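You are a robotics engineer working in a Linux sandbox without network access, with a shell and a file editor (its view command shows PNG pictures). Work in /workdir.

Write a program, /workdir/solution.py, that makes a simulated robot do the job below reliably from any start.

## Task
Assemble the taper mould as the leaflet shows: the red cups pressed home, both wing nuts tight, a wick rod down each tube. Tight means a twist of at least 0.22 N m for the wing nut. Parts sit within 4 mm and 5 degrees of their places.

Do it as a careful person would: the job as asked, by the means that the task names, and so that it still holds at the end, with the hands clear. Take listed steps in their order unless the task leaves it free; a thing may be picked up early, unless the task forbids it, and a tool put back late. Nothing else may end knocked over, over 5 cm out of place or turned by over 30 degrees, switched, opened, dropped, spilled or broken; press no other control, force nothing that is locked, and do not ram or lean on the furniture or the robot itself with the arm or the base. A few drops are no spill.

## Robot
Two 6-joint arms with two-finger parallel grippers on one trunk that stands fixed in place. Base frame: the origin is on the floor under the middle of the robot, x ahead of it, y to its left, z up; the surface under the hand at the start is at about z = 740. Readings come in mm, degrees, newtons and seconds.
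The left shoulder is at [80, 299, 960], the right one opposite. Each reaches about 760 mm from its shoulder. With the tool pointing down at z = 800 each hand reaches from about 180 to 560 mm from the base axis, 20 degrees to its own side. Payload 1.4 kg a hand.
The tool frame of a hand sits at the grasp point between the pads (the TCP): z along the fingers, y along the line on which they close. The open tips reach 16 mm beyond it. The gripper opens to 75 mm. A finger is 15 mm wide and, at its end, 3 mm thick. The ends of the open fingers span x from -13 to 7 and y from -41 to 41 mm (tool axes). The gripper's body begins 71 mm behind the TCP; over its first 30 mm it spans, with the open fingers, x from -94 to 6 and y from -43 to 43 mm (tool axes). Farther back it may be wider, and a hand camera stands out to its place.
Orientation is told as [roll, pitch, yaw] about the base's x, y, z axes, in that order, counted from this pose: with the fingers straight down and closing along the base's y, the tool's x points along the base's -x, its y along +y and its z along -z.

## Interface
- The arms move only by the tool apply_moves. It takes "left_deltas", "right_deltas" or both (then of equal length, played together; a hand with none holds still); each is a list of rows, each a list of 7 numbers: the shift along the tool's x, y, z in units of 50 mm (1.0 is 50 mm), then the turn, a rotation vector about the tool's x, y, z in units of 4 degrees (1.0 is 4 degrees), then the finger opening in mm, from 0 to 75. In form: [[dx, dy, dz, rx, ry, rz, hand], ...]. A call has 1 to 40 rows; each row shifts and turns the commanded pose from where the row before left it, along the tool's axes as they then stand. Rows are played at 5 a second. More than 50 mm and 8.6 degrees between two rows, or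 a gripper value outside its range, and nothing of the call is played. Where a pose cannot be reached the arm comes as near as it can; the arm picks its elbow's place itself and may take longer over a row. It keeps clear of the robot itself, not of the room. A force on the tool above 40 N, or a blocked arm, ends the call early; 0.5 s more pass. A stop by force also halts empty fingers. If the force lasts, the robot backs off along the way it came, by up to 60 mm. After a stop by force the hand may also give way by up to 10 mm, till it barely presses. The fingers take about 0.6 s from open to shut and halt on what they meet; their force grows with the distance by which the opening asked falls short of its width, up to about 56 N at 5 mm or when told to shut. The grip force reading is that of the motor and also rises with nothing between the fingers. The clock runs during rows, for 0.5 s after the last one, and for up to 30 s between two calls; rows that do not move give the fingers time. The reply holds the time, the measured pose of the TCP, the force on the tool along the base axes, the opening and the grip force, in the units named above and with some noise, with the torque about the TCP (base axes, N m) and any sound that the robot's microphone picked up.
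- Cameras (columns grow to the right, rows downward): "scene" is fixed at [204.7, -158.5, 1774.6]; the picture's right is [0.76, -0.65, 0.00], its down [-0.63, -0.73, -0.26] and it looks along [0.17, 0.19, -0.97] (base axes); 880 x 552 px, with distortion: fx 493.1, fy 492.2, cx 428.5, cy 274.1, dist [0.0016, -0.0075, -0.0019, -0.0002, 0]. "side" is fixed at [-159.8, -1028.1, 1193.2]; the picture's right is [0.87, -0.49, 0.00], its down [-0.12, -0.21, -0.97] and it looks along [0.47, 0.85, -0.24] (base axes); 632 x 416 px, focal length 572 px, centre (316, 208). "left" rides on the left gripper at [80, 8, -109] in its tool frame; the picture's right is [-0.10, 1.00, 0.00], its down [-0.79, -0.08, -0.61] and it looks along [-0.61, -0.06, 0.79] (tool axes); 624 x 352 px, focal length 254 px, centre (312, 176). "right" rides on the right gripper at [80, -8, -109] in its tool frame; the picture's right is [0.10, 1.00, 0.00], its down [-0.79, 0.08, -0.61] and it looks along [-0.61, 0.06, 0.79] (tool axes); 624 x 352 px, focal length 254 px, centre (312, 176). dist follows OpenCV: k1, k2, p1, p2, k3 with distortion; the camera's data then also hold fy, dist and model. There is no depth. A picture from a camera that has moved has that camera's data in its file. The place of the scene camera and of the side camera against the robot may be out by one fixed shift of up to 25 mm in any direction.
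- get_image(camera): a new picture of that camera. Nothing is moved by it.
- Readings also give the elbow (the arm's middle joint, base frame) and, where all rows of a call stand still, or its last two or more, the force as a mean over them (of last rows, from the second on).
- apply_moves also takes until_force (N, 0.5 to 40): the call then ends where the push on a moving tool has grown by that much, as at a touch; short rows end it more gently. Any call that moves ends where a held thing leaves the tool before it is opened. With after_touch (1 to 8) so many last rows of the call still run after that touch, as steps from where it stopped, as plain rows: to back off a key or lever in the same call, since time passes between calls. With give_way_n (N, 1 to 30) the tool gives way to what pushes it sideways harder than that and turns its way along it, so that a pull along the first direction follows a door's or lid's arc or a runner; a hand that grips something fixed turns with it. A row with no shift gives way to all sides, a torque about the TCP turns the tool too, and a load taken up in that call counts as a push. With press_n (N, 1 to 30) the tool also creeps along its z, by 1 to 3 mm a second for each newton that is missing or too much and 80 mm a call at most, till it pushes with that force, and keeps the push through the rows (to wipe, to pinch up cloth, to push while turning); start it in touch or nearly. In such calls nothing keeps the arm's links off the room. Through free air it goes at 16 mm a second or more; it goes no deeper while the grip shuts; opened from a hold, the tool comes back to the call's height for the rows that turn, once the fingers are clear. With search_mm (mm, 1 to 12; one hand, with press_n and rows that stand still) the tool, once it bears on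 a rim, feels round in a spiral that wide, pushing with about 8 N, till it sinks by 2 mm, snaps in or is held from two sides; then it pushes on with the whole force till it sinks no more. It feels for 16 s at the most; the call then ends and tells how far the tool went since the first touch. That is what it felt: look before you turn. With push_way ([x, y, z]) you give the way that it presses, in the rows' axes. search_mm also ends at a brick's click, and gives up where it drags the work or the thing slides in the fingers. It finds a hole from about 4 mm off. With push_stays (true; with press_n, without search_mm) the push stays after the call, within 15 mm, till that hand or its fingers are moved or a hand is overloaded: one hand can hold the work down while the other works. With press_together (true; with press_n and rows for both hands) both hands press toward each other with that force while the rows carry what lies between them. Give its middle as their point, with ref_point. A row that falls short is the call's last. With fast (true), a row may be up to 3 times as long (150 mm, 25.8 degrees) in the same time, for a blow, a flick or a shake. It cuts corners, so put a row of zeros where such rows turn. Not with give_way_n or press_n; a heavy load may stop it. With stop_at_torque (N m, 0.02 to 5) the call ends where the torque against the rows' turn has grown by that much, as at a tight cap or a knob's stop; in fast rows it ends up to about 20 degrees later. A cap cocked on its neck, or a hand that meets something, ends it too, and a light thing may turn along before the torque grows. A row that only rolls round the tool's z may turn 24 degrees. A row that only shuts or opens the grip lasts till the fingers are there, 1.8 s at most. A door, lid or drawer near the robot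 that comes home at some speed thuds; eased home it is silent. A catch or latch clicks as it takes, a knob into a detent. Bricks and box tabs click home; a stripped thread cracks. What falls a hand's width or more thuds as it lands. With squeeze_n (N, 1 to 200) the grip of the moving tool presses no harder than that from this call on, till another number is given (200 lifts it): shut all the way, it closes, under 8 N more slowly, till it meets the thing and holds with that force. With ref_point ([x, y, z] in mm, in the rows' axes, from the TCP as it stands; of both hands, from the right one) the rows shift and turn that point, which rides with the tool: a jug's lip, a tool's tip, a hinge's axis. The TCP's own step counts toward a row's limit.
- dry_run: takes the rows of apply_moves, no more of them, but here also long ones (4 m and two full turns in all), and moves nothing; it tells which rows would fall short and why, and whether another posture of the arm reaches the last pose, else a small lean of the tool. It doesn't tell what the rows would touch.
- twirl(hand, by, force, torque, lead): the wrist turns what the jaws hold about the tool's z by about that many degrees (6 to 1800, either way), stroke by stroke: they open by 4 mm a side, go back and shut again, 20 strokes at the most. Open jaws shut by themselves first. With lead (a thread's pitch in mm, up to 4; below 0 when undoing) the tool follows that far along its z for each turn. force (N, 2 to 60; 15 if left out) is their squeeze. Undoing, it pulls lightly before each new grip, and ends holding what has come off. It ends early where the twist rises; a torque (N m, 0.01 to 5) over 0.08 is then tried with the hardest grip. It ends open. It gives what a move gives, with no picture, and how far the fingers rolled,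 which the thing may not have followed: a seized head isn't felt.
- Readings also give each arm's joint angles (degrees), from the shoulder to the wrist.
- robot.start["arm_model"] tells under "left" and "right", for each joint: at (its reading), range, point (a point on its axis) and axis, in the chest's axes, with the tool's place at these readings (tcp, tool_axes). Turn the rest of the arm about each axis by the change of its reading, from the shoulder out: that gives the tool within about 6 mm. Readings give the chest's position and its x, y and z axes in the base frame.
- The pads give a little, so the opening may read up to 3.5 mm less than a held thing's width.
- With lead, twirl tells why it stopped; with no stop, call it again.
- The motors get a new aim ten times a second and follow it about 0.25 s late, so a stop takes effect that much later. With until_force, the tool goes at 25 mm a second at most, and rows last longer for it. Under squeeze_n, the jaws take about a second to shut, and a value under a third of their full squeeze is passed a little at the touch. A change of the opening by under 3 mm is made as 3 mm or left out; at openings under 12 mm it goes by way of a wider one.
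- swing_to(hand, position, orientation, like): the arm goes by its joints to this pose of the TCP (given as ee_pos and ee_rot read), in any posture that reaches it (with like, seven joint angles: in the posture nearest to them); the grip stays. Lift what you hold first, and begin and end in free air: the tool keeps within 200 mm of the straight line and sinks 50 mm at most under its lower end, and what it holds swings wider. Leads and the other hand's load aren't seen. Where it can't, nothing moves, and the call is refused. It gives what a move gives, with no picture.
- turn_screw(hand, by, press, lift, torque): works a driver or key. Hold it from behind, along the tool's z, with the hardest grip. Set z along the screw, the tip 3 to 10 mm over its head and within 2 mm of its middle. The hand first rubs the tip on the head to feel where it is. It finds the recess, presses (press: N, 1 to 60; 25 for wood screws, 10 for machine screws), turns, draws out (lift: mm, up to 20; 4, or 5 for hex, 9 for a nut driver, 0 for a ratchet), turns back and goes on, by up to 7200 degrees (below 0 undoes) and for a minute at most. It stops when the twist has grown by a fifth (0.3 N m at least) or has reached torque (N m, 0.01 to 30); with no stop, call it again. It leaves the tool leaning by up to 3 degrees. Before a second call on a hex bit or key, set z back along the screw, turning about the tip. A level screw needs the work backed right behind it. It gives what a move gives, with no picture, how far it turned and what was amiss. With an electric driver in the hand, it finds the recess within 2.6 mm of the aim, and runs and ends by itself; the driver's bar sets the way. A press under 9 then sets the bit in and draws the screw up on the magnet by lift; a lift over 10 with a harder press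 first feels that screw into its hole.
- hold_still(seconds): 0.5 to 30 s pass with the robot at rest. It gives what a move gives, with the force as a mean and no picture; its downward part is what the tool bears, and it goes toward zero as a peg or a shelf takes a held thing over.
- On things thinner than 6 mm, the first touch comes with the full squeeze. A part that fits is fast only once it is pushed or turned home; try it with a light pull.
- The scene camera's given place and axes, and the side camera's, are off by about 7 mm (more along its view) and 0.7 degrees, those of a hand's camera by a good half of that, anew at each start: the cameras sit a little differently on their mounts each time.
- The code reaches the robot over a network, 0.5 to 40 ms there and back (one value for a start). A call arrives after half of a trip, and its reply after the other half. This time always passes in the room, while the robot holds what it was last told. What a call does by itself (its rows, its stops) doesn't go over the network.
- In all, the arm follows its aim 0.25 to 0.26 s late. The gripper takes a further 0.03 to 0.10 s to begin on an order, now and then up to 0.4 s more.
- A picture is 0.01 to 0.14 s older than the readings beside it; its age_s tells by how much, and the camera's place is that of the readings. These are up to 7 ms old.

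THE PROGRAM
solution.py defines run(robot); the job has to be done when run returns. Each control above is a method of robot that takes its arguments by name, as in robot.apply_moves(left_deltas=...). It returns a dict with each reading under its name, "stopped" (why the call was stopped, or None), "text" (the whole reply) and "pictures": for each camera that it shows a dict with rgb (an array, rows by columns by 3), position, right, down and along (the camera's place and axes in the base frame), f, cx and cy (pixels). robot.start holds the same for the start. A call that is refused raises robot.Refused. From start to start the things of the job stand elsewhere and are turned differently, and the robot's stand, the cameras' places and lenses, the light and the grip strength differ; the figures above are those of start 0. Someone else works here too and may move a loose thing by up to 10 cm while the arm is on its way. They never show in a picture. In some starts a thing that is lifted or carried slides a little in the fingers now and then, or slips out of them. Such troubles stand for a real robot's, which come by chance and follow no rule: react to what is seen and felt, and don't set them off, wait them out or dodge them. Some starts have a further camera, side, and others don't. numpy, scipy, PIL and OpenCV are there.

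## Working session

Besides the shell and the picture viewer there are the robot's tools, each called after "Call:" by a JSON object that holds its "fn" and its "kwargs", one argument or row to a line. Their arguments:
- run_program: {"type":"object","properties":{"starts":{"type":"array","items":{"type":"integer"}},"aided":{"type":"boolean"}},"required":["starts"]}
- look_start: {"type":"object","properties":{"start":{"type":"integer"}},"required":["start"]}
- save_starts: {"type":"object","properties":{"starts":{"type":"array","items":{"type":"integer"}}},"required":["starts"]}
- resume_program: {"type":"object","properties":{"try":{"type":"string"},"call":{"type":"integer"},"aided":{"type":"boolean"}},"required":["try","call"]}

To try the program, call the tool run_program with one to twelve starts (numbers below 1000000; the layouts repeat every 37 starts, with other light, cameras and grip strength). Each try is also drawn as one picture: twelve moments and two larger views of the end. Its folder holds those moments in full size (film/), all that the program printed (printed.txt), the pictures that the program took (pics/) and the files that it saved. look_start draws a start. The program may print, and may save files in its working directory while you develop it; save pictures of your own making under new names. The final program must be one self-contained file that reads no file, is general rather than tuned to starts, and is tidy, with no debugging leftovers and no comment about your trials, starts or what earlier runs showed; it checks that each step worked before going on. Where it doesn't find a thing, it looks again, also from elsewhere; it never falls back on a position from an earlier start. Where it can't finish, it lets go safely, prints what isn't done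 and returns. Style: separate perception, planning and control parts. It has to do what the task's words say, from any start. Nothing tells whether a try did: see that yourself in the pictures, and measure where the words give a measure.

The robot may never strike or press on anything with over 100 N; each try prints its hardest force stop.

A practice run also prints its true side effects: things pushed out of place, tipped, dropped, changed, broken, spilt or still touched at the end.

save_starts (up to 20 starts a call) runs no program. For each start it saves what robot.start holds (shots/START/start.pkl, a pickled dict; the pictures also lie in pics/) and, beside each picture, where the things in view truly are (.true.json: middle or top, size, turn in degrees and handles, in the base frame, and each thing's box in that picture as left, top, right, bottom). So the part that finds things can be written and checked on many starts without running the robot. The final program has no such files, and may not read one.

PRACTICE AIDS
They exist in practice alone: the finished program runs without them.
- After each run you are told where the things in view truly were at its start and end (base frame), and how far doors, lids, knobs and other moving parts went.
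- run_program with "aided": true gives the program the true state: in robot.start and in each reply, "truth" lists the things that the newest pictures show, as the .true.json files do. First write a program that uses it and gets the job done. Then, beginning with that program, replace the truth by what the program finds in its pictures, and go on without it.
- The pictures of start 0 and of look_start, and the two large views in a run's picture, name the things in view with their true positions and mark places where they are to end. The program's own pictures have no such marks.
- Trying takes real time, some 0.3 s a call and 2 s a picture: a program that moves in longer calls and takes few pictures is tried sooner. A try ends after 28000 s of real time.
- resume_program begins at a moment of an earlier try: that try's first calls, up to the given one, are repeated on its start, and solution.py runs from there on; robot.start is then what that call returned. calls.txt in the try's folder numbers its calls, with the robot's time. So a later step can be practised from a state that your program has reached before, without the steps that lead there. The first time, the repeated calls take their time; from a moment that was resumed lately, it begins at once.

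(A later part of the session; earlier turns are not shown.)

```bash
cd /workdir; wc -l dev/src/*.py; cat solution.py
```

```text
   126 dev/src/a_geometry.py
   161 dev/src/b_shapes.py
   163 dev/src/c_kinematics.py
   240 dev/src/d_edges.py
   106 dev/src/e_board.py
   321 dev/src/f_parts.py
   109 dev/src/g_workspace.py
   105 dev/src/h_clearance.py
   362 dev/src/i_plans.py
   183 dev/src/m_arm.py
   172 dev/src/n_hand.py
    92 dev/src/p_job.py
  2140 total
import sys
sys.path.insert(0,'/workdir/dev')
from harness import *
install()
def run(robot):
    job=resume(robot,'/workdir/runs/015_start10/ck/284.pkl')
    class Done(Exception): pass
    def insert(h,plan): St.plan=plan; raise Done
    Hand.insert=insert
    try:
        for n in range(7):
            try: job.step(NUT)
            except Interrupted as e: log('INTERRUPTED',e); job.recover()
    except Done: checkpoint(job)
    except Exception as e:
        log(traceback.format_exc()); print(repr(e))
    finish()
```

```bash
cd /workdir; cat dev/src/a_geometry.py dev/src/b_shapes.py dev/src/c_kinematics.py
```

```text
"""Assembles the taper mould: cups, tubes, guide plate, wing nuts, wick rods, in the leaflet's order.

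The parts of this file: geometry, kinematics, perception, planning, control, and the job itself.
Lengths are in mm and angles in radians. Unless a name says otherwise, places are told in the board's
frame: the origin lies under the middle of the mould base, y runs along the mould and z is the height
above the floor. A pose is a 4 x 4 matrix.
"""
import copy
from dataclasses import dataclass, field

import cv2
import numpy as np
from scipy.spatial import ConvexHull
from scipy.spatial.transform import Rotation

# ======================================================================================================
# Geometry
# ======================================================================================================

DEG = np.pi / 180
EX, EY, EZ = np.eye(3)


def norm(v):
    return np.linalg.norm(v, axis=-1)


def unit(v):
    v = np.asarray(v, float)
    return v / (norm(v)[..., None] + 1e-12)


def angle_between(a, b):
    return np.arccos(np.clip((unit(a) * unit(b)).sum(-1), -1, 1))


def wrap(angle, period=2 * np.pi):
    return (angle + period / 2) % period - period / 2


def turn(vector):
    """Rotation matrices of rotation vectors."""
    vector = np.array(vector, float)
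    return Rotation.from_rotvec(vector.reshape(-1, 3)).as_matrix().reshape(vector.shape[:-1] + (3, 3))


def turn_vector(matrix):
    return Rotation.from_matrix(np.array(matrix).reshape(-1, 3, 3)).as_rotvec().reshape(matrix.shape[:-2] + (3,))


def about(axis, angle):
    return turn(np.asarray(angle, float)[..., None] * axis)


def pose(rotation=np.eye(3), position=(0, 0, 0)):
    rotation, position = np.asarray(rotation, float), np.asarray(position, float)
    result = np.zeros(np.broadcast_shapes(rotation.shape[:-2], position.shape[:-1]) + (4, 4))
    result[..., :3, :3], result[..., :3, 3], result[..., 3, 3] = rotation, position, 1
    return result


def rot(frame):
    return frame[..., :3, :3]


def pos(frame):
    return frame[..., :3, 3]


def axis_of(frame):
    return frame[..., :3, 2]


def invert(frame):
    back = np.swapaxes(rot(frame), -1, -2)
    return pose(back, -(back @ pos(frame)[..., None])[..., 0])


def carry(frame, points):
    """Points given in a frame, told in the frame's parent."""
    points = np.asarray(points, float)
    if points.ndim == 1:
        return rot(frame) @ points + pos(frame)
    return points @ np.swapaxes(rot(frame), -1, -2) + pos(frame)[..., None, :]


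def shifted(frame, shift):
    return pose(rot(frame), pos(frame) + shift)


def nudged(frame, step):
    """A frame shifted by step[:3] and turned about its own origin by step[3:], along the parent's axes."""
    return pose(turn(step[..., 3:]) @ rot(frame), pos(frame) + step[..., :3])


def difference(a, b):
    """The step that nudges frame b onto frame a."""
    return np.concatenate([pos(a) - pos(b), turn_vector(rot(a) @ np.swapaxes(rot(b), -1, -2))], -1)


def blend(a, b, share):
    return nudged(a, np.asarray(share, float)[..., None] * difference(b, a))


def swing(a, b):
    """The shortest rotation that takes direction a to direction b."""
    normal = np.cross(unit(a), unit(b))
    if norm(normal) < 1e-9:
        normal = np.cross(a, EX if abs(unit(a)[0]) < 0.9 else EY)
    return turn(unit(normal) * angle_between(a, b))


def heading(angle):
    angle = np.asarray(angle, float)
    return np.stack([np.cos(angle), np.sin(angle), np.zeros_like(angle)], -1)


def grid(*axes):
    """All combinations of the values, as one flat array for each axis."""
    return [a.ravel() for a in np.meshgrid(*axes, indexing="ij")]


def corners(low, high):
    return np.stack(grid(*zip(low, high)), 1).astype(float)


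# ======================================================================================================
# Shapes: the board, the parts and the hand, as convex pieces given by their vertices
# ======================================================================================================


def cylinder(radius, low, high, centre=(0, 0), sides=32):
    ring = radius * heading(np.arange(sides) * 2 * np.pi / sides) + (*centre, 0)
    return np.r_[ring + low * EZ, ring + high * EZ]


def slab(outline, thickness):
    """A flat piece with this outline in x and z."""
    return np.array([(x, y, z) for x, z in outline for y in (-thickness / 2, thickness / 2)], float)


def mirrored(outline):
    return [(-x, z) for x, z in outline]


def faces(piece):
    """The planes round a piece; a point's height over them is negative inside."""
    return np.unique(ConvexHull(piece).equations.round(4), axis=0)


def skin(pieces, step):
    """Points that lie about a step apart just under the surface."""
    points = []
    for piece in pieces:
        low, high, planes = piece.min(0), piece.max(0), faces(piece)
        counts = np.ceil((high - low) / step)
        inner = np.stack(grid(*(a + (np.arange(n) + 0.5) * (b - a) / n for a, b, n in zip(low, high, counts))), 1)
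        height = (inner @ planes[:, :3].T + planes[:, 3]).max(1)
        points.append(inner[(height <= 0) & (height > -step)])
    return np.concatenate(points)


def wireframe(pieces, step):
    """Points along the edges of the pieces, at most a step apart."""
    points = []
    for piece in pieces:
        hull = ConvexHull(piece)
        for face, (triangle, neighbours) in enumerate(zip(hull.simplices, hull.neighbors)):
            for corner, other in enumerate(neighbours):
                if other > face and norm(hull.equations[face] - hull.equations[other]) > 1e-6:
                    a, b = piece[np.delete(triangle, corner)]
                    points.append(np.linspace(a, b, int(norm(b - a) / step) + 2))
    return np.unique(np.concatenate(points).round(2), axis=0)


def bounds(pieces, margin=0.0):
    return np.array([(piece.min(0) - margin, piece.max(0) + margin) for piece in pieces]).reshape(-1, 2, 3)


TABLE_TOP, MAT_TOP, BASE_TOP, BLOCK_TOP, POST_TOP, STUD_TOP = 740.0, 753.0, 767.0, 777.0, 845.0, 871.0
SOCKETS, STUDS, RACK_HOLES = (-78.0, -26.0, 26.0, 78.0), (-132.0, 132.0), (-96.0, -26.0, 44.0, 116.0)
BOARD = corners((-150, -380, TABLE_TOP), (170, 380, MAT_TOP))
MAT = corners((-145, -375, TABLE_TOP), (165, 375, MAT_TOP - 0.8))
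BASE = corners((-39.6, -149.6, MAT_TOP), (39.6, 149.6, BASE_TOP - 0.8))
BLOCK = corners((-28, -110, BASE_TOP), (28, 110, BLOCK_TOP))
RACK = corners((-114.7, -333, MAT_TOP), (129.7, -307, 798))
RESTS = [corners((94, y - 5, MAT_TOP), (160, y + 5, 767)) for y in (-102, 102)]
PEGS = [(x, 320, 8.5, 772) for x in (-95, -25, 45, 115)] + [(x, -225, 3, 762) for x in (-39, 59)]
POSTS = [cylinder(radius, BASE_TOP, top, (0, y), 12) for y in STUDS for radius, top in ((8, POST_TOP), (4, STUD_TOP))]

# Colour contrasts: weights of log R, G, B whose sum is lower on the thing than round it.
GREEN, OFF_GREEN, RED, BLUE = (2, -2, 0), (-1, 2, -1), (-1, 1, 0), (1, 0, -1)
BRASS, WOOD, DARK, BRIGHT = (-0.5, -0.5, 1), (-2, 2, 0), (0.4, 0.4, 0.4), (0, 0, -0.8)
LIT_WOOD, HOLE_IN_WOOD = (-0.8, 0, 0), (0.8, 0, 0)


@dataclass(eq=False)
class Kind:
    """A kind of part. Its z is the axis that points up in the finished mould."""

    name: str
    count: int
    colour: tuple
    pieces: list
    rests: list  # the directions of the part that can point up when it lies on something level
    round: bool = False  # alike at any turn about z; the others are alike after half a turn
    grain: float = 3.0  # the size of the smallest features that tell its pose
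    coloured: float = 0.94  # the share of its width that shows its colour; a tube's sides mirror the table

    def __post_init__(self):
        self.vertices = np.concatenate(self.pieces)
        shown = [piece * (self.coloured, self.coloured, 1) for piece in self.pieces]
        self.skin = skin(shown, 0.7 * self.grain).astype(np.float32)
        self.wires = wireframe(self.pieces, 6).astype(np.float32)
        self.middle = self.skin.mean(0)
        self.radius = norm(self.vertices - self.middle).max()


@dataclass(eq=False)
class Part:
    kind: Kind
    frame: np.ndarray
    views: list = field(default_factory=list)  # the latest pictures that show it where it is
    place: int = None  # the number of its place, once it is in the mould
    sharp: bool = False  # whether its pose has been fitted to these views
    assurance: float = 0.0  # how sure it is which end of a cup is the open one, up to 1

    @property
    def middle(self):
        return carry(self.frame, self.kind.middle)

    @property
    def pieces(self):
        return [carry(self.frame, piece) for piece in self.kind.pieces]

    @property
    def tilt(self):
        return angle_between(axis_of(self.frame), EZ)


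WING = [(7.9, -2.9), (14.9, 0.2), (18.95, 8.1), (17, 15.4), (11.7, 14.2), (7.3, 6.2)]
HUB = np.r_[cylinder(8.4, -5.3, 0, sides=20)[:20], cylinder(7.2, 0, 6.3, sides=20)[20:]]
FLAG, FLAG_TAB = [(14.9, -7), (14.9, 4.6), (9, 10.65)], [(10.6, -7), (4.9, -14.3)]
PLATE_OUTLINE = [(i * x, j * y) for x, y in ((150, 17), (145, 22)) for i in (-1, 1) for j in (-1, 1)]

CUP = Kind("cup", 4, RED, [cylinder(16, -15, 15)], [EZ, EX], round=True)
TUBE = Kind("tube", 4, BRIGHT, [cylinder(12, -41, 41)], [EZ, EX], round=True, coloured=0.65)
PLATE = Kind("guide plate", 1, BRIGHT, [np.array([(x, y, z) for x, y in PLATE_OUTLINE for z in (-4.0, 4.0)])], [EZ],
             grain=8.0, coloured=1.0)
NUT = Kind("wing nut", 2, BRASS, [HUB, slab(WING, 3.1), slab(mirrored(WING), 3.1)],
           unit([EZ, (0, 0.875, -0.485), (0.27, 0.96, -0.09), (-0.27, 0.96, -0.09)]), grain=2.0, coloured=1.0)
ROD = Kind("wick rod", 4, BLUE, [slab(FLAG + mirrored(FLAG), 5.5), slab(FLAG_TAB + mirrored(FLAG_TAB), 5),
                                 cylinder(1.5, -103.3, -14, sides=8)], [EY], grain=2.5)
KINDS = (PLATE, CUP, ROD, NUT, TUBE)

# A finger by its levels from the tip on: z, the x of its back, its thickness. Its front is flat.
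FINGER_LEVELS = ((16, -3, 2.5), (12.5, -7.5, 3), (-12, -30, 7.5), (-50, -64, 25), (-71, -88, 25))
FINGER_FRONT = 6.0
FINGER_PAD = np.array([(x, 0, z) for z, back, _ in FINGER_LEVELS[:3] for x in (back, FINGER_FRONT)])
FINGER_OUTLINE = np.array([(6.18, 21.56, -46), (6.09, 7.54, -12.35), (5.8, 2.94, 14.57), (5.3, 0.35, 16.48),
                           (-7.43, -0.46, 12.56), (-44.06, 1.66, -28)])
HAND_BODY = [corners((-94, -43, -90), (6, 43, -68)), cylinder(32, -196, -90, (-44, 0), 10)]
WIDE_OPEN = 75.0


def finger_pieces(opening):
    return [np.array([(x, side * (opening / 2 + y), z) for z, back, thickness in levels
                      for x in (back, FINGER_FRONT) for y in (0, thickness)])
            for side in (1, -1) for levels in (FINGER_LEVELS[:3], FINGER_LEVELS[2:])]


def hand_pieces(opening):
    return finger_pieces(opening) + HAND_BODY


def camera_pieces(seat):
    housing = carry(seat, corners((-14, -14, -26), (14, 14, 1)))
    return [housing, np.r_[corners((-20, -7, -124), (-18, 7, -108)), carry(seat, corners((-7, 0, -26), (7, 8, -12)))]]


PLATFORM = corners((-250, -420, 810), (160, 420, 893))


def link_pieces(shoulder, points):
    """Rough boxes round the arm's links, from the points of its joints."""
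    cube, joints = corners((-38, -38, -38), (38, 38, 38)), carry(shoulder, points)
    return [np.r_[cube + a, cube + b] for a, b in zip(joints[1:4], joints[2:5])] + [1.6 * cube + joints[4]]
# ======================================================================================================
# Kinematics
# ======================================================================================================
# Joints are counted alike for both arms: azimuth, shoulder, elbow, wrist pitch, wrist lean, roll. At zero
# the upper arm stands upright, the forearm points ahead and the fingers point down.

SIDES = {"left": 1, "right": -1}
SHOULDER_OFFSET, UPPER_ARM, FOREARM, WRIST_LINK = 20.0, 264.0, 252.24, 74.0
WRIST_TO_TCP = np.array([44.0, 0.0, 166.3])
FINGERS_DOWN = np.diag([-1.0, 1.0, -1.0])
JOINT_ZERO = np.array([0, 0, 103.76, 76.24, 90, 0]) * DEG
JOINT_LOW = np.array([-148, -88, 2, -88, 2, -118]) * DEG - JOINT_ZERO
JOINT_HIGH = np.array([148, 118, 175, 88, 178, 118]) * DEG - JOINT_ZERO
LINK_WEIGHTS = np.array([1.4, 1.0, 0.45, 0.4, 0.7]) * 9.81e-3


def shoulder_frame(side):
    return pose(position=(60, 300 * SIDES[side], 960))


def read_pose(position, angles):
    return pose(Rotation.from_euler("xyz", angles, degrees=True).as_matrix() @ FINGERS_DOWN, position)


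def pose_angles(frame):
    return Rotation.from_matrix(rot(frame) @ FINGERS_DOWN).as_euler("xyz", degrees=True)


def read_joints(side, angles):
    mirror = SIDES[side]
    return (np.delete(angles, 2) * DEG - JOINT_ZERO) * [-mirror, 1, 1, 1, mirror, mirror]


def chain(joints):
    """Points and axes of the six joints, and the tool's pose, in the shoulder's frame."""
    azimuth, shoulder, elbow, pitch, lean, roll = np.moveaxis(joints, -1, 0)
    plane = about(EZ, azimuth)
    upper, fore, link = (plane @ about(EY, a) for a in (shoulder, shoulder + elbow, shoulder + elbow + pitch))
    tool = link @ about(EX, lean) @ about(EZ, roll) @ FINGERS_DOWN
    points = np.cumsum([0 * plane[..., 0], SHOULDER_OFFSET * plane[..., 0], UPPER_ARM * upper[..., 2],
                        FOREARM * fore[..., 0], -WRIST_LINK * link[..., 2], 0 * plane[..., 0]], 0)
    axes = [plane[..., 2], plane[..., 1], plane[..., 1], plane[..., 1], link[..., 0], -tool[..., 2]]
    return np.moveaxis(points, 0, -2), np.stack(axes, -2), pose(tool, points[-1] + tool @ WRIST_TO_TCP)


def forward(joints):
    return chain(joints)[2]


def inverse(tool):
    """Joints for tool poses in the shoulder's frame, and how much farther the arm could stretch."""
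    wrist = pos(tool) - rot(tool) @ WRIST_TO_TCP
    azimuth = np.arctan2(wrist[..., 1], wrist[..., 0])
    m = about(EZ, -azimuth) @ rot(tool) @ FINGERS_DOWN
    pitch = np.arctan2(m[..., 0, 2], m[..., 2, 2])
    out = norm(wrist[..., :2]) - SHOULDER_OFFSET + WRIST_LINK * np.sin(pitch)
    up = wrist[..., 2] + WRIST_LINK * np.cos(pitch)
    span = np.hypot(out, up)
    bend = np.arccos(np.clip((span ** 2 - UPPER_ARM ** 2 - FOREARM ** 2) / (2 * UPPER_ARM * FOREARM), -1, 1))
    shoulder = np.arctan2(out, up) - np.arctan2(FOREARM * np.sin(bend), UPPER_ARM + FOREARM * np.cos(bend))
    elbow = bend - np.pi / 2
    joints = [azimuth, shoulder, elbow, pitch - shoulder - elbow, -np.arcsin(np.clip(m[..., 1, 2], -1, 1)),
              np.arctan2(m[..., 1, 0], m[..., 1, 1])]
    return np.stack(joints, -1), UPPER_ARM + FOREARM - span


def jacobian(joints, point=(0, 0, 0)):
    """Shift of a point that rides with the tool, and the tool's turn, for each joint (6 x 6)."""
    points, axes, tool = chain(joints)
    lever = carry(tool, point)[..., None, :] - points
    return np.swapaxes(np.concatenate([np.cross(axes, lever), axes], -1), -1, -2)


def gravity_torques(joints):
    """The torque in N m that the arm's own weight puts on each joint."""
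    points, axes, tool = chain(joints)
    hand = points[..., 4:5, :] + (rot(tool) @ (5, 0, 70))[..., None, :]
    centres = np.concatenate([(points[..., 1:4, :] + points[..., 2:5, :]) / 2, points[..., 4:5, :], hand], -2)
    beyond = np.arange(5) >= np.array([0, 0, 1, 2, 4, 4])[:, None]
    levers = ((centres[..., None, :, :] - points[..., None, :]) * (beyond * LINK_WEIGHTS)[..., None]).sum(-2)
    return (np.cross(levers, -EZ) * axes).sum(-1)


class ArmModel:
    """Where an arm and its camera truly are for given readings; learnt from sightings of the board.

    The unknowns are the shoulder's pose, the joints' offsets, their sag under the arm's weight, their play
    (which takes the side of the last motion), and the camera's seat on the hand.
    """

    BASE, OFFSET, SAG, PLAY, SEAT = (slice(i, i + 6) for i in range(0, 30, 6))
    EXPECTED = np.r_[0, 0, 0, np.r_[0, -0.8, 0, np.zeros(6), 0, 0.04, 0.03, 0.5, 0.15, 0.05,
                                    -0.16, -0.045, -0.02, -0.015, -0.05, -0.04] * DEG, np.zeros(6)]
    SPREAD = np.r_[18, 18, 8, np.r_[0.6, 0.6, 1.0, 1.5, 1.0, 1.0, 2.5, 2.5, 3.0, 0.01, 0.04, 0.04, 0.25, 0.3, 0.3,
                                    0.03, 0.02, 0.03, 0.03, 0.03, 0.04] * DEG, 4, 4, 4, np.full(3, 0.45 * DEG)]
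    UNEXPLAINED = np.diag(np.r_[np.full(3, 0.35), np.full(3, 0.06 * DEG)] ** 2)

    def __init__(self, shoulder, camera_seat):
        self.nominal_shoulder, self.nominal_seat = shoulder, camera_seat
        self.values, self.covariance = self.EXPECTED.copy(), np.diag(self.SPREAD ** 2)
        self.sightings, self.seat_sightings = [], []

    def shoulder(self, values=None):
        return nudged(self.nominal_shoulder, (self.values if values is None else values)[..., self.BASE])

    def seat(self, values=None):
        return nudged(self.nominal_seat, (self.values if values is None else values)[..., self.SEAT])

    def joint_errors(self, joints, sides, values=None):
        v = self.values if values is None else values
        return v[..., self.OFFSET] + v[..., self.SAG] * gravity_torques(joints) + v[..., self.PLAY] * sides

    def tool(self, joints, sides=0.0, values=None):
        return self.shoulder(values) @ forward(joints + self.joint_errors(joints, sides, values))

    def camera(self, joints, sides, values=None):
        return self.tool(joints, sides, values) @ self.seat(values)

    def solve(self, tool):
        """The joint readings at which the tool truly has these poses, and the stretch that is left."""
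        joints, stretch = inverse(invert(self.shoulder()) @ tool)
        return joints - self.joint_errors(joints, 0.0), stretch

    def _camera_slopes(self, joints, sides):
        steps = np.diag(self.SPREAD * 1e-3)
        moved = self.camera(joints[..., None, :], sides[..., None, :], self.values + steps)
        change = difference(moved, self.camera(joints, sides)[..., None, :, :]) / np.diag(steps)[:, None]
        return np.swapaxes(change, -1, -2)

    def camera_doubt(self, joints, sides):
        slopes = self._camera_slopes(joints, sides)
        return slopes @ self.covariance @ slopes.T + self.UNEXPLAINED

    def learn_seat(self, seat, information):
        self.seat_sightings.append((seat, information))
        self._refit()

    def learn(self, joints, sides, camera, information):
        weight = np.linalg.solve(np.eye(6) + information @ self.UNEXPLAINED, information)
        self.sightings.append((joints, sides, camera, weight))
        del self.sightings[12:-48]
        self._refit()

    def _refit(self):
        for _ in range(3):
            normal = np.diag(self.SPREAD ** -2.0)
            pull = normal @ (self.EXPECTED - self.values)
            for seat, information in self.seat_sightings:
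                weight = information / len(self.seat_sightings)
                normal[self.SEAT, self.SEAT] += weight
                pull[self.SEAT] += weight @ difference(seat, self.seat())
            if self.sightings:
                joints, sides, cameras, weights = map(np.array, zip(*self.sightings))
                slopes, errors = self._camera_slopes(joints, sides), difference(cameras, self.camera(joints, sides))
                misfit = np.einsum("ni,nij,nj->n", errors, weights, errors)
                weights = weights / (1 + misfit / (20 + 3 * np.median(misfit)))[:, None, None]
                weighted = np.swapaxes(slopes, 1, 2) @ weights
                normal += (weighted @ slopes).sum(0)
                pull += (weighted @ errors[..., None]).sum(0)[:, 0]
            self.covariance = np.linalg.inv(normal)
            self.values = self.values + self.covariance @ pull
```

```bash
cd /workdir; cat dev/src/m_arm.py dev/src/n_hand.py
```

```text
# ======================================================================================================
# Control: one arm
# ======================================================================================================

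JOINT_STIFFNESS = np.array([80, 80, 80, 10, 10, 10]) * 1e3
JOINT_DRAG = np.array([0.25, 0.7, 0.6, 0.45, 0.42, 0.44]) * DEG
ROWS_PER_CALL = 40
ROW_UNITS = np.repeat([50, 4 * DEG], 3)
ROW_GRAIN = np.repeat([0.1, 0.01 * DEG], 3)  # rows in whole steps of this are followed exactly
SHAKE = JOINT_DRAG * (1.6, 1, -1, 1, 1, 1)


class Interrupted(Exception):
    """A move didn't end as planned."""


def check(stopped):
    if stopped:
        raise Interrupted(stopped)


class Arm:
    """Moves one arm by its joints, keeps track of what it was last told, and learns where it truly is."""

    def __init__(self, robot, side, board, random):
        self.robot, self.side, self.random, self.sounds = robot, side, random, ""
        self._read(robot.start)
        self.command, self.command_known = self.joints, False
        self.opening, self.bias = WIDE_OPEN, np.zeros(6)
        picture = robot.start["pictures"][side]
        seat = invert(shoulder_frame(side) @ forward(self.joints)) @ View(picture).camera
        self.model = ArmModel(invert(board) @ shoulder_frame(side), seat)

    def _read(self, reply):
        def reading(name):
            return np.array(reply[f"{self.side}_{name}"], float)

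        joints = read_joints(self.side, reading("joint angles"))
        reported = invert(shoulder_frame(self.side)) @ read_pose(reading("ee_pos"), reading("ee_rot"))
        weights = 1 / np.r_[np.full(3, 0.12), np.full(3, 0.08 * DEG)]
        slopes, gap = jacobian(joints) * weights[:, None], difference(reported, forward(joints)) * weights
        self.joints = joints + np.linalg.solve(slopes.T @ slopes + np.eye(6) / (0.07 * DEG) ** 2, slopes.T @ gap)
        self.force, self.moment = reading("wrist_force"), reading("moment")
        self.width, self.grip_force, self.reply = float(reading("gripper_width")), reading("finger_force"), reply
        self.sounds += " ".join(line for line in reply["text"].splitlines() if line.startswith("heard"))

    @property
    def play_sides(self):
        return np.tanh((self.command - self.joints) / (0.15 * DEG))

    @property
    def tool(self):
        return self.model.tool(self.joints, self.play_sides)

    def play(self, commands, opening=None, **options):
        """Plays one row for each commanded joint vector. Gives the reason if the robot stopped it early."""
        self.opening = self.opening if opening is None else float(np.clip(opening, 0, WIDE_OPEN))
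        for first in range(0, len(commands), ROWS_PER_CALL):
            rows, frame = [], forward(self.command)
            for goal in forward(np.array(commands[first:first + ROWS_PER_CALL])):
                step = (difference(invert(frame) @ goal, np.eye(4)) / ROW_GRAIN).round() * ROW_GRAIN
                frame = frame @ nudged(np.eye(4), step)
                rows.append([*(step / ROW_UNITS).tolist(), self.opening])
            self._read(self.robot.apply_moves(**{f"{self.side}_deltas": rows}, **options))
            self.command = inverse(frame)[0]
            if self.reply["stopped"]:
                self.command, self.command_known = self.joints, False
                return self.reply["stopped"]
        return None

    def rest(self, rows=1, opening=None, **options):
        return self.play([self.command] * rows, opening, **options)

    def anchor(self):
        """Tells the robot the present pose outright, so that the rows start from a known one. In free air only."""
        frame = shoulder_frame(self.side) @ forward(self.joints)
        joints = self.joints
        try:
            self._read(self.robot.swing_to(hand=self.side, position=pos(frame).tolist(),
                                           orientation=pose_angles(frame).tolist()))
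        except self.robot.Refused:
            return
        self.command, self.command_known = joints, not self.reply["stopped"]

    def paced(self, path, speed):
        """Rows along a path of joint vectors, eased at both ends, at about this many mm for each row."""
        path = np.r_[self.command[None], path]
        frames = forward(path)
        steps = difference(frames[1:], frames[:-1])
        lengths = np.max([norm(steps[:, :3]), 290 * norm(steps[:, 3:]), 290 * abs(np.diff(path, axis=0)).max(1)], 0)
        run = np.r_[0, np.cumsum(lengths + 1e-6)]
        count = int(run[-1] / speed) + 2
        pace = np.minimum(1, np.minimum(np.arange(count) + 1, count - np.arange(count)) / 2.5)
        stations = np.cumsum(pace) / pace.sum() * run[-1]
        return np.stack([np.interp(stations, run, column) for column in path.T], 1)

    def follow(self, path, speed=30.0, opening=None, **options):
        """Moves along a path of joint readings, leading each joint by what its friction holds it back."""
        path = np.r_[self.joints[None], path]
        lead, leads = self.command - self.joints - self.bias, []
        for step in np.diff(path, axis=0):
            lead = np.clip(lead + 3 * step, -JOINT_DRAG, JOINT_DRAG)
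            leads.append(lead)
        return self.play(self.paced(path[1:] + self.bias + leads, speed), opening, **options)

    def shake(self, path, rocking=SHAKE, **options):
        """Rocks the joints as they go along a path, and less and less at its end, so that friction leaves them there."""
        swings = np.r_[np.full(len(path) - 1, 1.6), np.linspace(1.6, 0.6, 7), 0]
        path = np.r_[path, [path[-1]] * 7]
        return self.play(path + (swings * (-1.0) ** np.arange(len(swings))[::-1])[:, None] * rocking, **options)

    def creep(self, tools, point=(0, 0, 0), **options):
        """Shakes along poses near the present one. The first joint, whose play is the worst, stays where it is.

        The others make up for it at a point that rides with the tool. Gives the readings that they aimed at.
        """
        joints = self.model.solve(tools)[0]
        slopes = jacobian(self.joints, point) * np.repeat([1, 40], 3)[:, None]
        lack = joints[:, 0] - self.joints[0] - self.model.values[ArmModel.PLAY][0] * self.play_sides[0]
        joints[:, 1:] += lack[:, None] * np.linalg.lstsq(slopes[:, 1:], slopes[:, 0], rcond=None)[0]
        commands = np.c_[np.full(len(joints), self.command[0]), (joints + self.bias)[:, 1:]]
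        check(self.shake(commands, SHAKE * (np.arange(6) > 0), **options))
        return joints[-1]

    def miss(self, goal, point):
        return norm((carry(self.tool, point) - carry(goal, point)) * (1, 1, 0.5))

    def settle(self, goal, point=(0, 0, 0), tolerance=0.6, tries=4):
        """Brings a point that rides with the tool to its place at the goal pose."""
        for attempt in range(tries):
            aimed = self.model.solve(goal)[0]
            if attempt == 0 and abs(aimed[0] - self.joints[0]) > 0.25 * DEG:
                check(self.shake((aimed + self.bias)[None]))
            else:
                aimed = self.creep(goal[None], point)
            self.bias[1:] += (aimed - self.joints)[1:] * (0.6 if attempt == 0 else 0.4)
            if self.miss(goal, point) < tolerance:
                break

    def sink(self, goal, point=(0, 0, 0), step=2.5, **options):
        """Creeps straight down to a pose."""
        height = max(pos(self.tool)[2] - pos(goal)[2], 0)
        heights = np.linspace(height, 0, int(height / step) + 2)[1:]
        self.creep(shifted(goal, heights[:, None] * EZ), point, **options)

    def line(self, goal, start=None):
        """The joint readings along a straight way of the tool."""
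        start = self.tool if start is None else start
        step = difference(goal, start)
        count = int(max(norm(step[:3]), 290 * norm(step[3:])) / 8) + 1
        return self.model.solve(blend(start, goal, np.arange(1, count + 1) / count))[0]

    def yielding(self, force, point=(0, 0, 0), torque=(0, 0, 0)):
        """How far the command has to lead the joints for the tool to exert this force (N) and torque (N m)."""
        axes = rot(self.model.shoulder())
        return np.r_[force @ axes, 1e3 * (torque @ axes)] @ jacobian(self.joints, point) / JOINT_STIFFNESS

    def picture(self):
        """A view of the hand's camera, with the hand itself hidden, placed by what is known of the arm."""
        picture = self.robot.get_image(camera=self.side)["pictures"][self.side]
        view = View(picture)
        if self.width > WIDE_OPEN - 1 and len(self.model.seat_sightings) < 6:
            fit = locate_seat(picture, self.model.nominal_seat)
            if fit.share > 0.6:
                self.model.learn_seat(fit.frame, fit.information)
        view.camera = self.model.seat()
        view.hide(finger_pieces(self.width), 5)
        view.hide(HAND_BODY, 16)
        view.camera = self.model.camera(self.joints, self.play_sides)
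        return view

    def locate(self, view):
        """Finds from the board where the camera of the latest view truly was. Tells whether that is known well."""
        doubt = self.model.camera_doubt(self.joints, self.play_sides)
        fit = locate_camera(view, doubt, self.random)
        view.fit = fit
        if fit.surprise > 60 or fit.found < 0.45 * fit.sought - 8:
            return False
        if fit.found < 50:
            return np.trace(doubt[:3, :3]) < 1.5 ** 2
        self.model.learn(self.joints, self.play_sides, fit.frame, fit.information)
        view.camera = fit.frame
        return True
# ======================================================================================================
# Control: handling parts
# ======================================================================================================

SQUEEZE = {CUP: 5, TUBE: 25, PLATE: 45, NUT: 25, ROD: 20}
# A part is lowered in stages: the height over its place that is aimed at, and the one that shows that it is past a rim.
STAGES = {CUP: ((0, 5),), TUBE: ((5, 9), (-3, 3)), PLATE: ((15, 20), (-3, 3.5)), ROD: ((88, 93), (-3, 3))}
STIRS = (0, 2.0, 3.0, 4.5, 6.0)
PUSHES = (15, 22, 27, 31, 35, 39, 44, 50)
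FINGERTIPS = (0, 0, 10)
PARKED = np.array([65, -10, 0, 0, 0, 0]) * DEG


class Hand:
    """An arm at work: it travels, looks, takes parts and puts them down."""

    def __init__(self, arm, workspace, planner):
        self.arm, self.workspace, self.planner = arm, workspace, planner
        self.part = self.grip = None
        self.parked = False

    def slide(self, goal, speed=10.0):
        check(self.arm.follow(self.arm.line(goal), speed))

    def rise(self, height, speed=12.0):
        self.slide(shifted(self.arm.tool, height * EZ), speed)

    def travel(self, joints, opening=None):
        arm = self.arm
        load = carry(invert(self.grip), self.part.kind.wires) if self.part else np.zeros((0, 3))
        width = max(arm.width, opening or 0)
        path = route(arm.model, arm.joints, joints, width, load, self.planner.obstacles())
        self.parked = False
        check(arm.follow(path, 26 if self.part else 34, opening))

    def hover(self, tool, height, opening=None):
        self.travel(raised(self.arm.model.solve(tool)[0], np.array(height)), opening)

    def park(self):
        if not self.parked:
            self.travel(PARKED * (SIDES[self.arm.side], 1, 1, 1, 1, 1))
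            self.parked = True

    def observe(self):
        """Takes a picture and learns from it where the arm, what it holds and the other parts are."""
        arm = self.arm
        for _ in range(2):
            view = arm.picture()
            if self.part:
                view.held = fit_held(view, arm.model.seat(), self.part.kind, invert(self.grip), arm.width)
                view.hide([carry(arm.tool @ invert(self.grip), piece) for piece in self.part.kind.pieces], 8)
            view.hide(self.workspace.pieces_in_mould(), 1)
            if arm.locate(view) and self.workspace.prepare(view, arm.side):
                self.workspace.take_in(view)
                break
            check(arm.rest(2))
        return view

    def holds(self):
        return self.part is not None and self.arm.width > 0.45 * widths(self.part.kind, self.grip) - 1

    def recover(self):
        """Gets back into free air after a move that went wrong."""
        if not self.holds():
            self.part = self.grip = None
        self.arm.follow(self.arm.line(shifted(self.arm.tool, 35 * EZ)), 12)
        if not self.arm.command_known:
            self.arm.anchor()

    def take(self, plan):
        arm, part = self.arm, plan.part
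        for height in (75.0, 28.0):
            self.hover(plan.tool, height, plan.opening)
            self.observe()
            plan = self.planner.revised(plan)
        low = tip_clearance(plan.tool, plan.opening) < 2.5
        arm.settle(shifted(plan.tool, (9 if part.kind is NUT else 16) * EZ), FINGERTIPS, tolerance=1.0, tries=3)
        arm.sink(shifted(plan.tool, -(4 if low else 1) * EZ), FINGERTIPS, step=3.0)
        check(arm.rest(opening=0, squeeze_n=SQUEEZE[part.kind]))
        self.workspace.disturb(part)
        if not -(10 if part.kind is CUP else 5) < arm.width - widths(part.kind, plan.grip) < 4:
            width = arm.width
            arm.rest(opening=plan.opening)
            raise Interrupted(f"the fingers shut to {width} mm on the {part.kind.name}")
        self.workspace.parts.remove(part)
        self.part, self.grip = part, displaced(plan.grip, plan.tool, arm.tool)
        self.observe()
        self.rise(lift_height(part))

    def let_go(self, place=None):
        arm, part = self.arm, self.part
        part.frame, part.views, part.place = arm.tool @ invert(self.grip), [], place
        check(arm.rest(opening=widths(part.kind, self.grip) + 2 * RELEASE_ROOM))
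        self.workspace.parts.append(part)
        self.part = self.grip = None
        return part

    def put_down(self, plan):
        self.hover(plan.goal @ self.grip, lift_height(Part(self.part.kind, plan.goal)))
        self.observe()
        self.arm.settle(shifted(plan.goal, 10 * EZ) @ self.grip, tolerance=1.5, tries=1)
        self.arm.sink(shifted(plan.goal, -2.5 * EZ) @ self.grip)
        part = self.let_go()
        self.workspace.disturb(part)
        part.frame = lowered(part.kind, levelled(part.kind, part.frame))
        self.rise(30)

    def foot(self):
        """The middle of the held part's lower end, in the tool's frame."""
        return carry(invert(self.grip), self.part.kind.vertices[:, 2].min() * EZ)

    def aim(self, goal):
        """Brings the held part right above its place."""
        arm, height = self.arm, ENTRY[self.part.kind]
        self.hover(goal @ self.grip, height + 6)
        self.observe()
        for _ in range(2):
            arm.settle(shifted(goal, height * EZ) @ self.grip, self.foot())
            self.observe()
            if arm.miss(shifted(goal, height * EZ) @ self.grip, self.foot()) < 1.0:
                break

    def height_over(self, goal):
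        """How much of the way down to a pose the held part still has to go, at its highest corner."""
        ends = self.part.kind.vertices * (1, 1, 0) * (self.part.kind is PLATE)
        return (carry(self.arm.tool @ invert(self.grip), ends) - carry(goal, ends))[:, 2].max()

    def stir(self, goal, radius):
        """Rubs the held part round on the rim that it bears on, so that it drops in."""
        angles = np.linspace(0, 3 * np.pi, 32)
        radii = radius * np.interp(angles, np.array([0, 0.4, 2.4, 3]) * np.pi, [0, 1, 1, 0])
        steps = np.zeros((len(angles), 6))
        steps[:, :3] = radii[:, None] * heading(angles) + (self.height_over(goal) - 4.5) * EZ
        steps[:, 5] = (self.part.kind is PLATE) * radii * np.sin(2.5 * angles) / STUDS[1]
        self.arm.creep(nudged(goal, steps) @ self.grip, self.foot())

    def lower_in(self, goal):
        """Lowers the held part into its place, and feels for the way wherever it sticks."""
        kind = self.part.kind
        for depth, limit in STAGES[kind]:
            for radius in STIRS:
                if radius:
                    self.stir(goal, radius)
                self.arm.sink(shifted(goal, depth * EZ) @ self.grip, self.foot(), 8.0 if kind is ROD else 2.0)
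                if self.height_over(goal) < limit:
                    break
            else:
                raise Interrupted(f"the {kind.name} doesn't go in")

    def press_home(self):
        """Pushes the held cup straight down with growing force till it snaps in."""
        arm = self.arm
        check(arm.rest(opening=0, squeeze_n=45))
        start, lead, last = arm.joints + arm.bias, arm.yielding(-EZ, self.foot()), 0
        for force in PUSHES:
            if "snap" in arm.sounds or arm.play(start + np.linspace(last, force, 4)[[1, 2, 3, 3], None] * lead):
                break
            last = force
        check(arm.play(np.linspace(arm.command, start, 5)[1:]))
        if "snap" not in arm.sounds:
            raise Interrupted("the cup doesn't snap in")

    def insert(self, plan):
        self.aim(plan.goal)
        self.arm.sounds = ""
        self.lower_in(plan.goal)
        if self.part.kind is CUP:
            self.press_home()
        part = self.let_go(plan.place)
        part.frame = plan.goal
        self.rise(30)
        self.observe()
```

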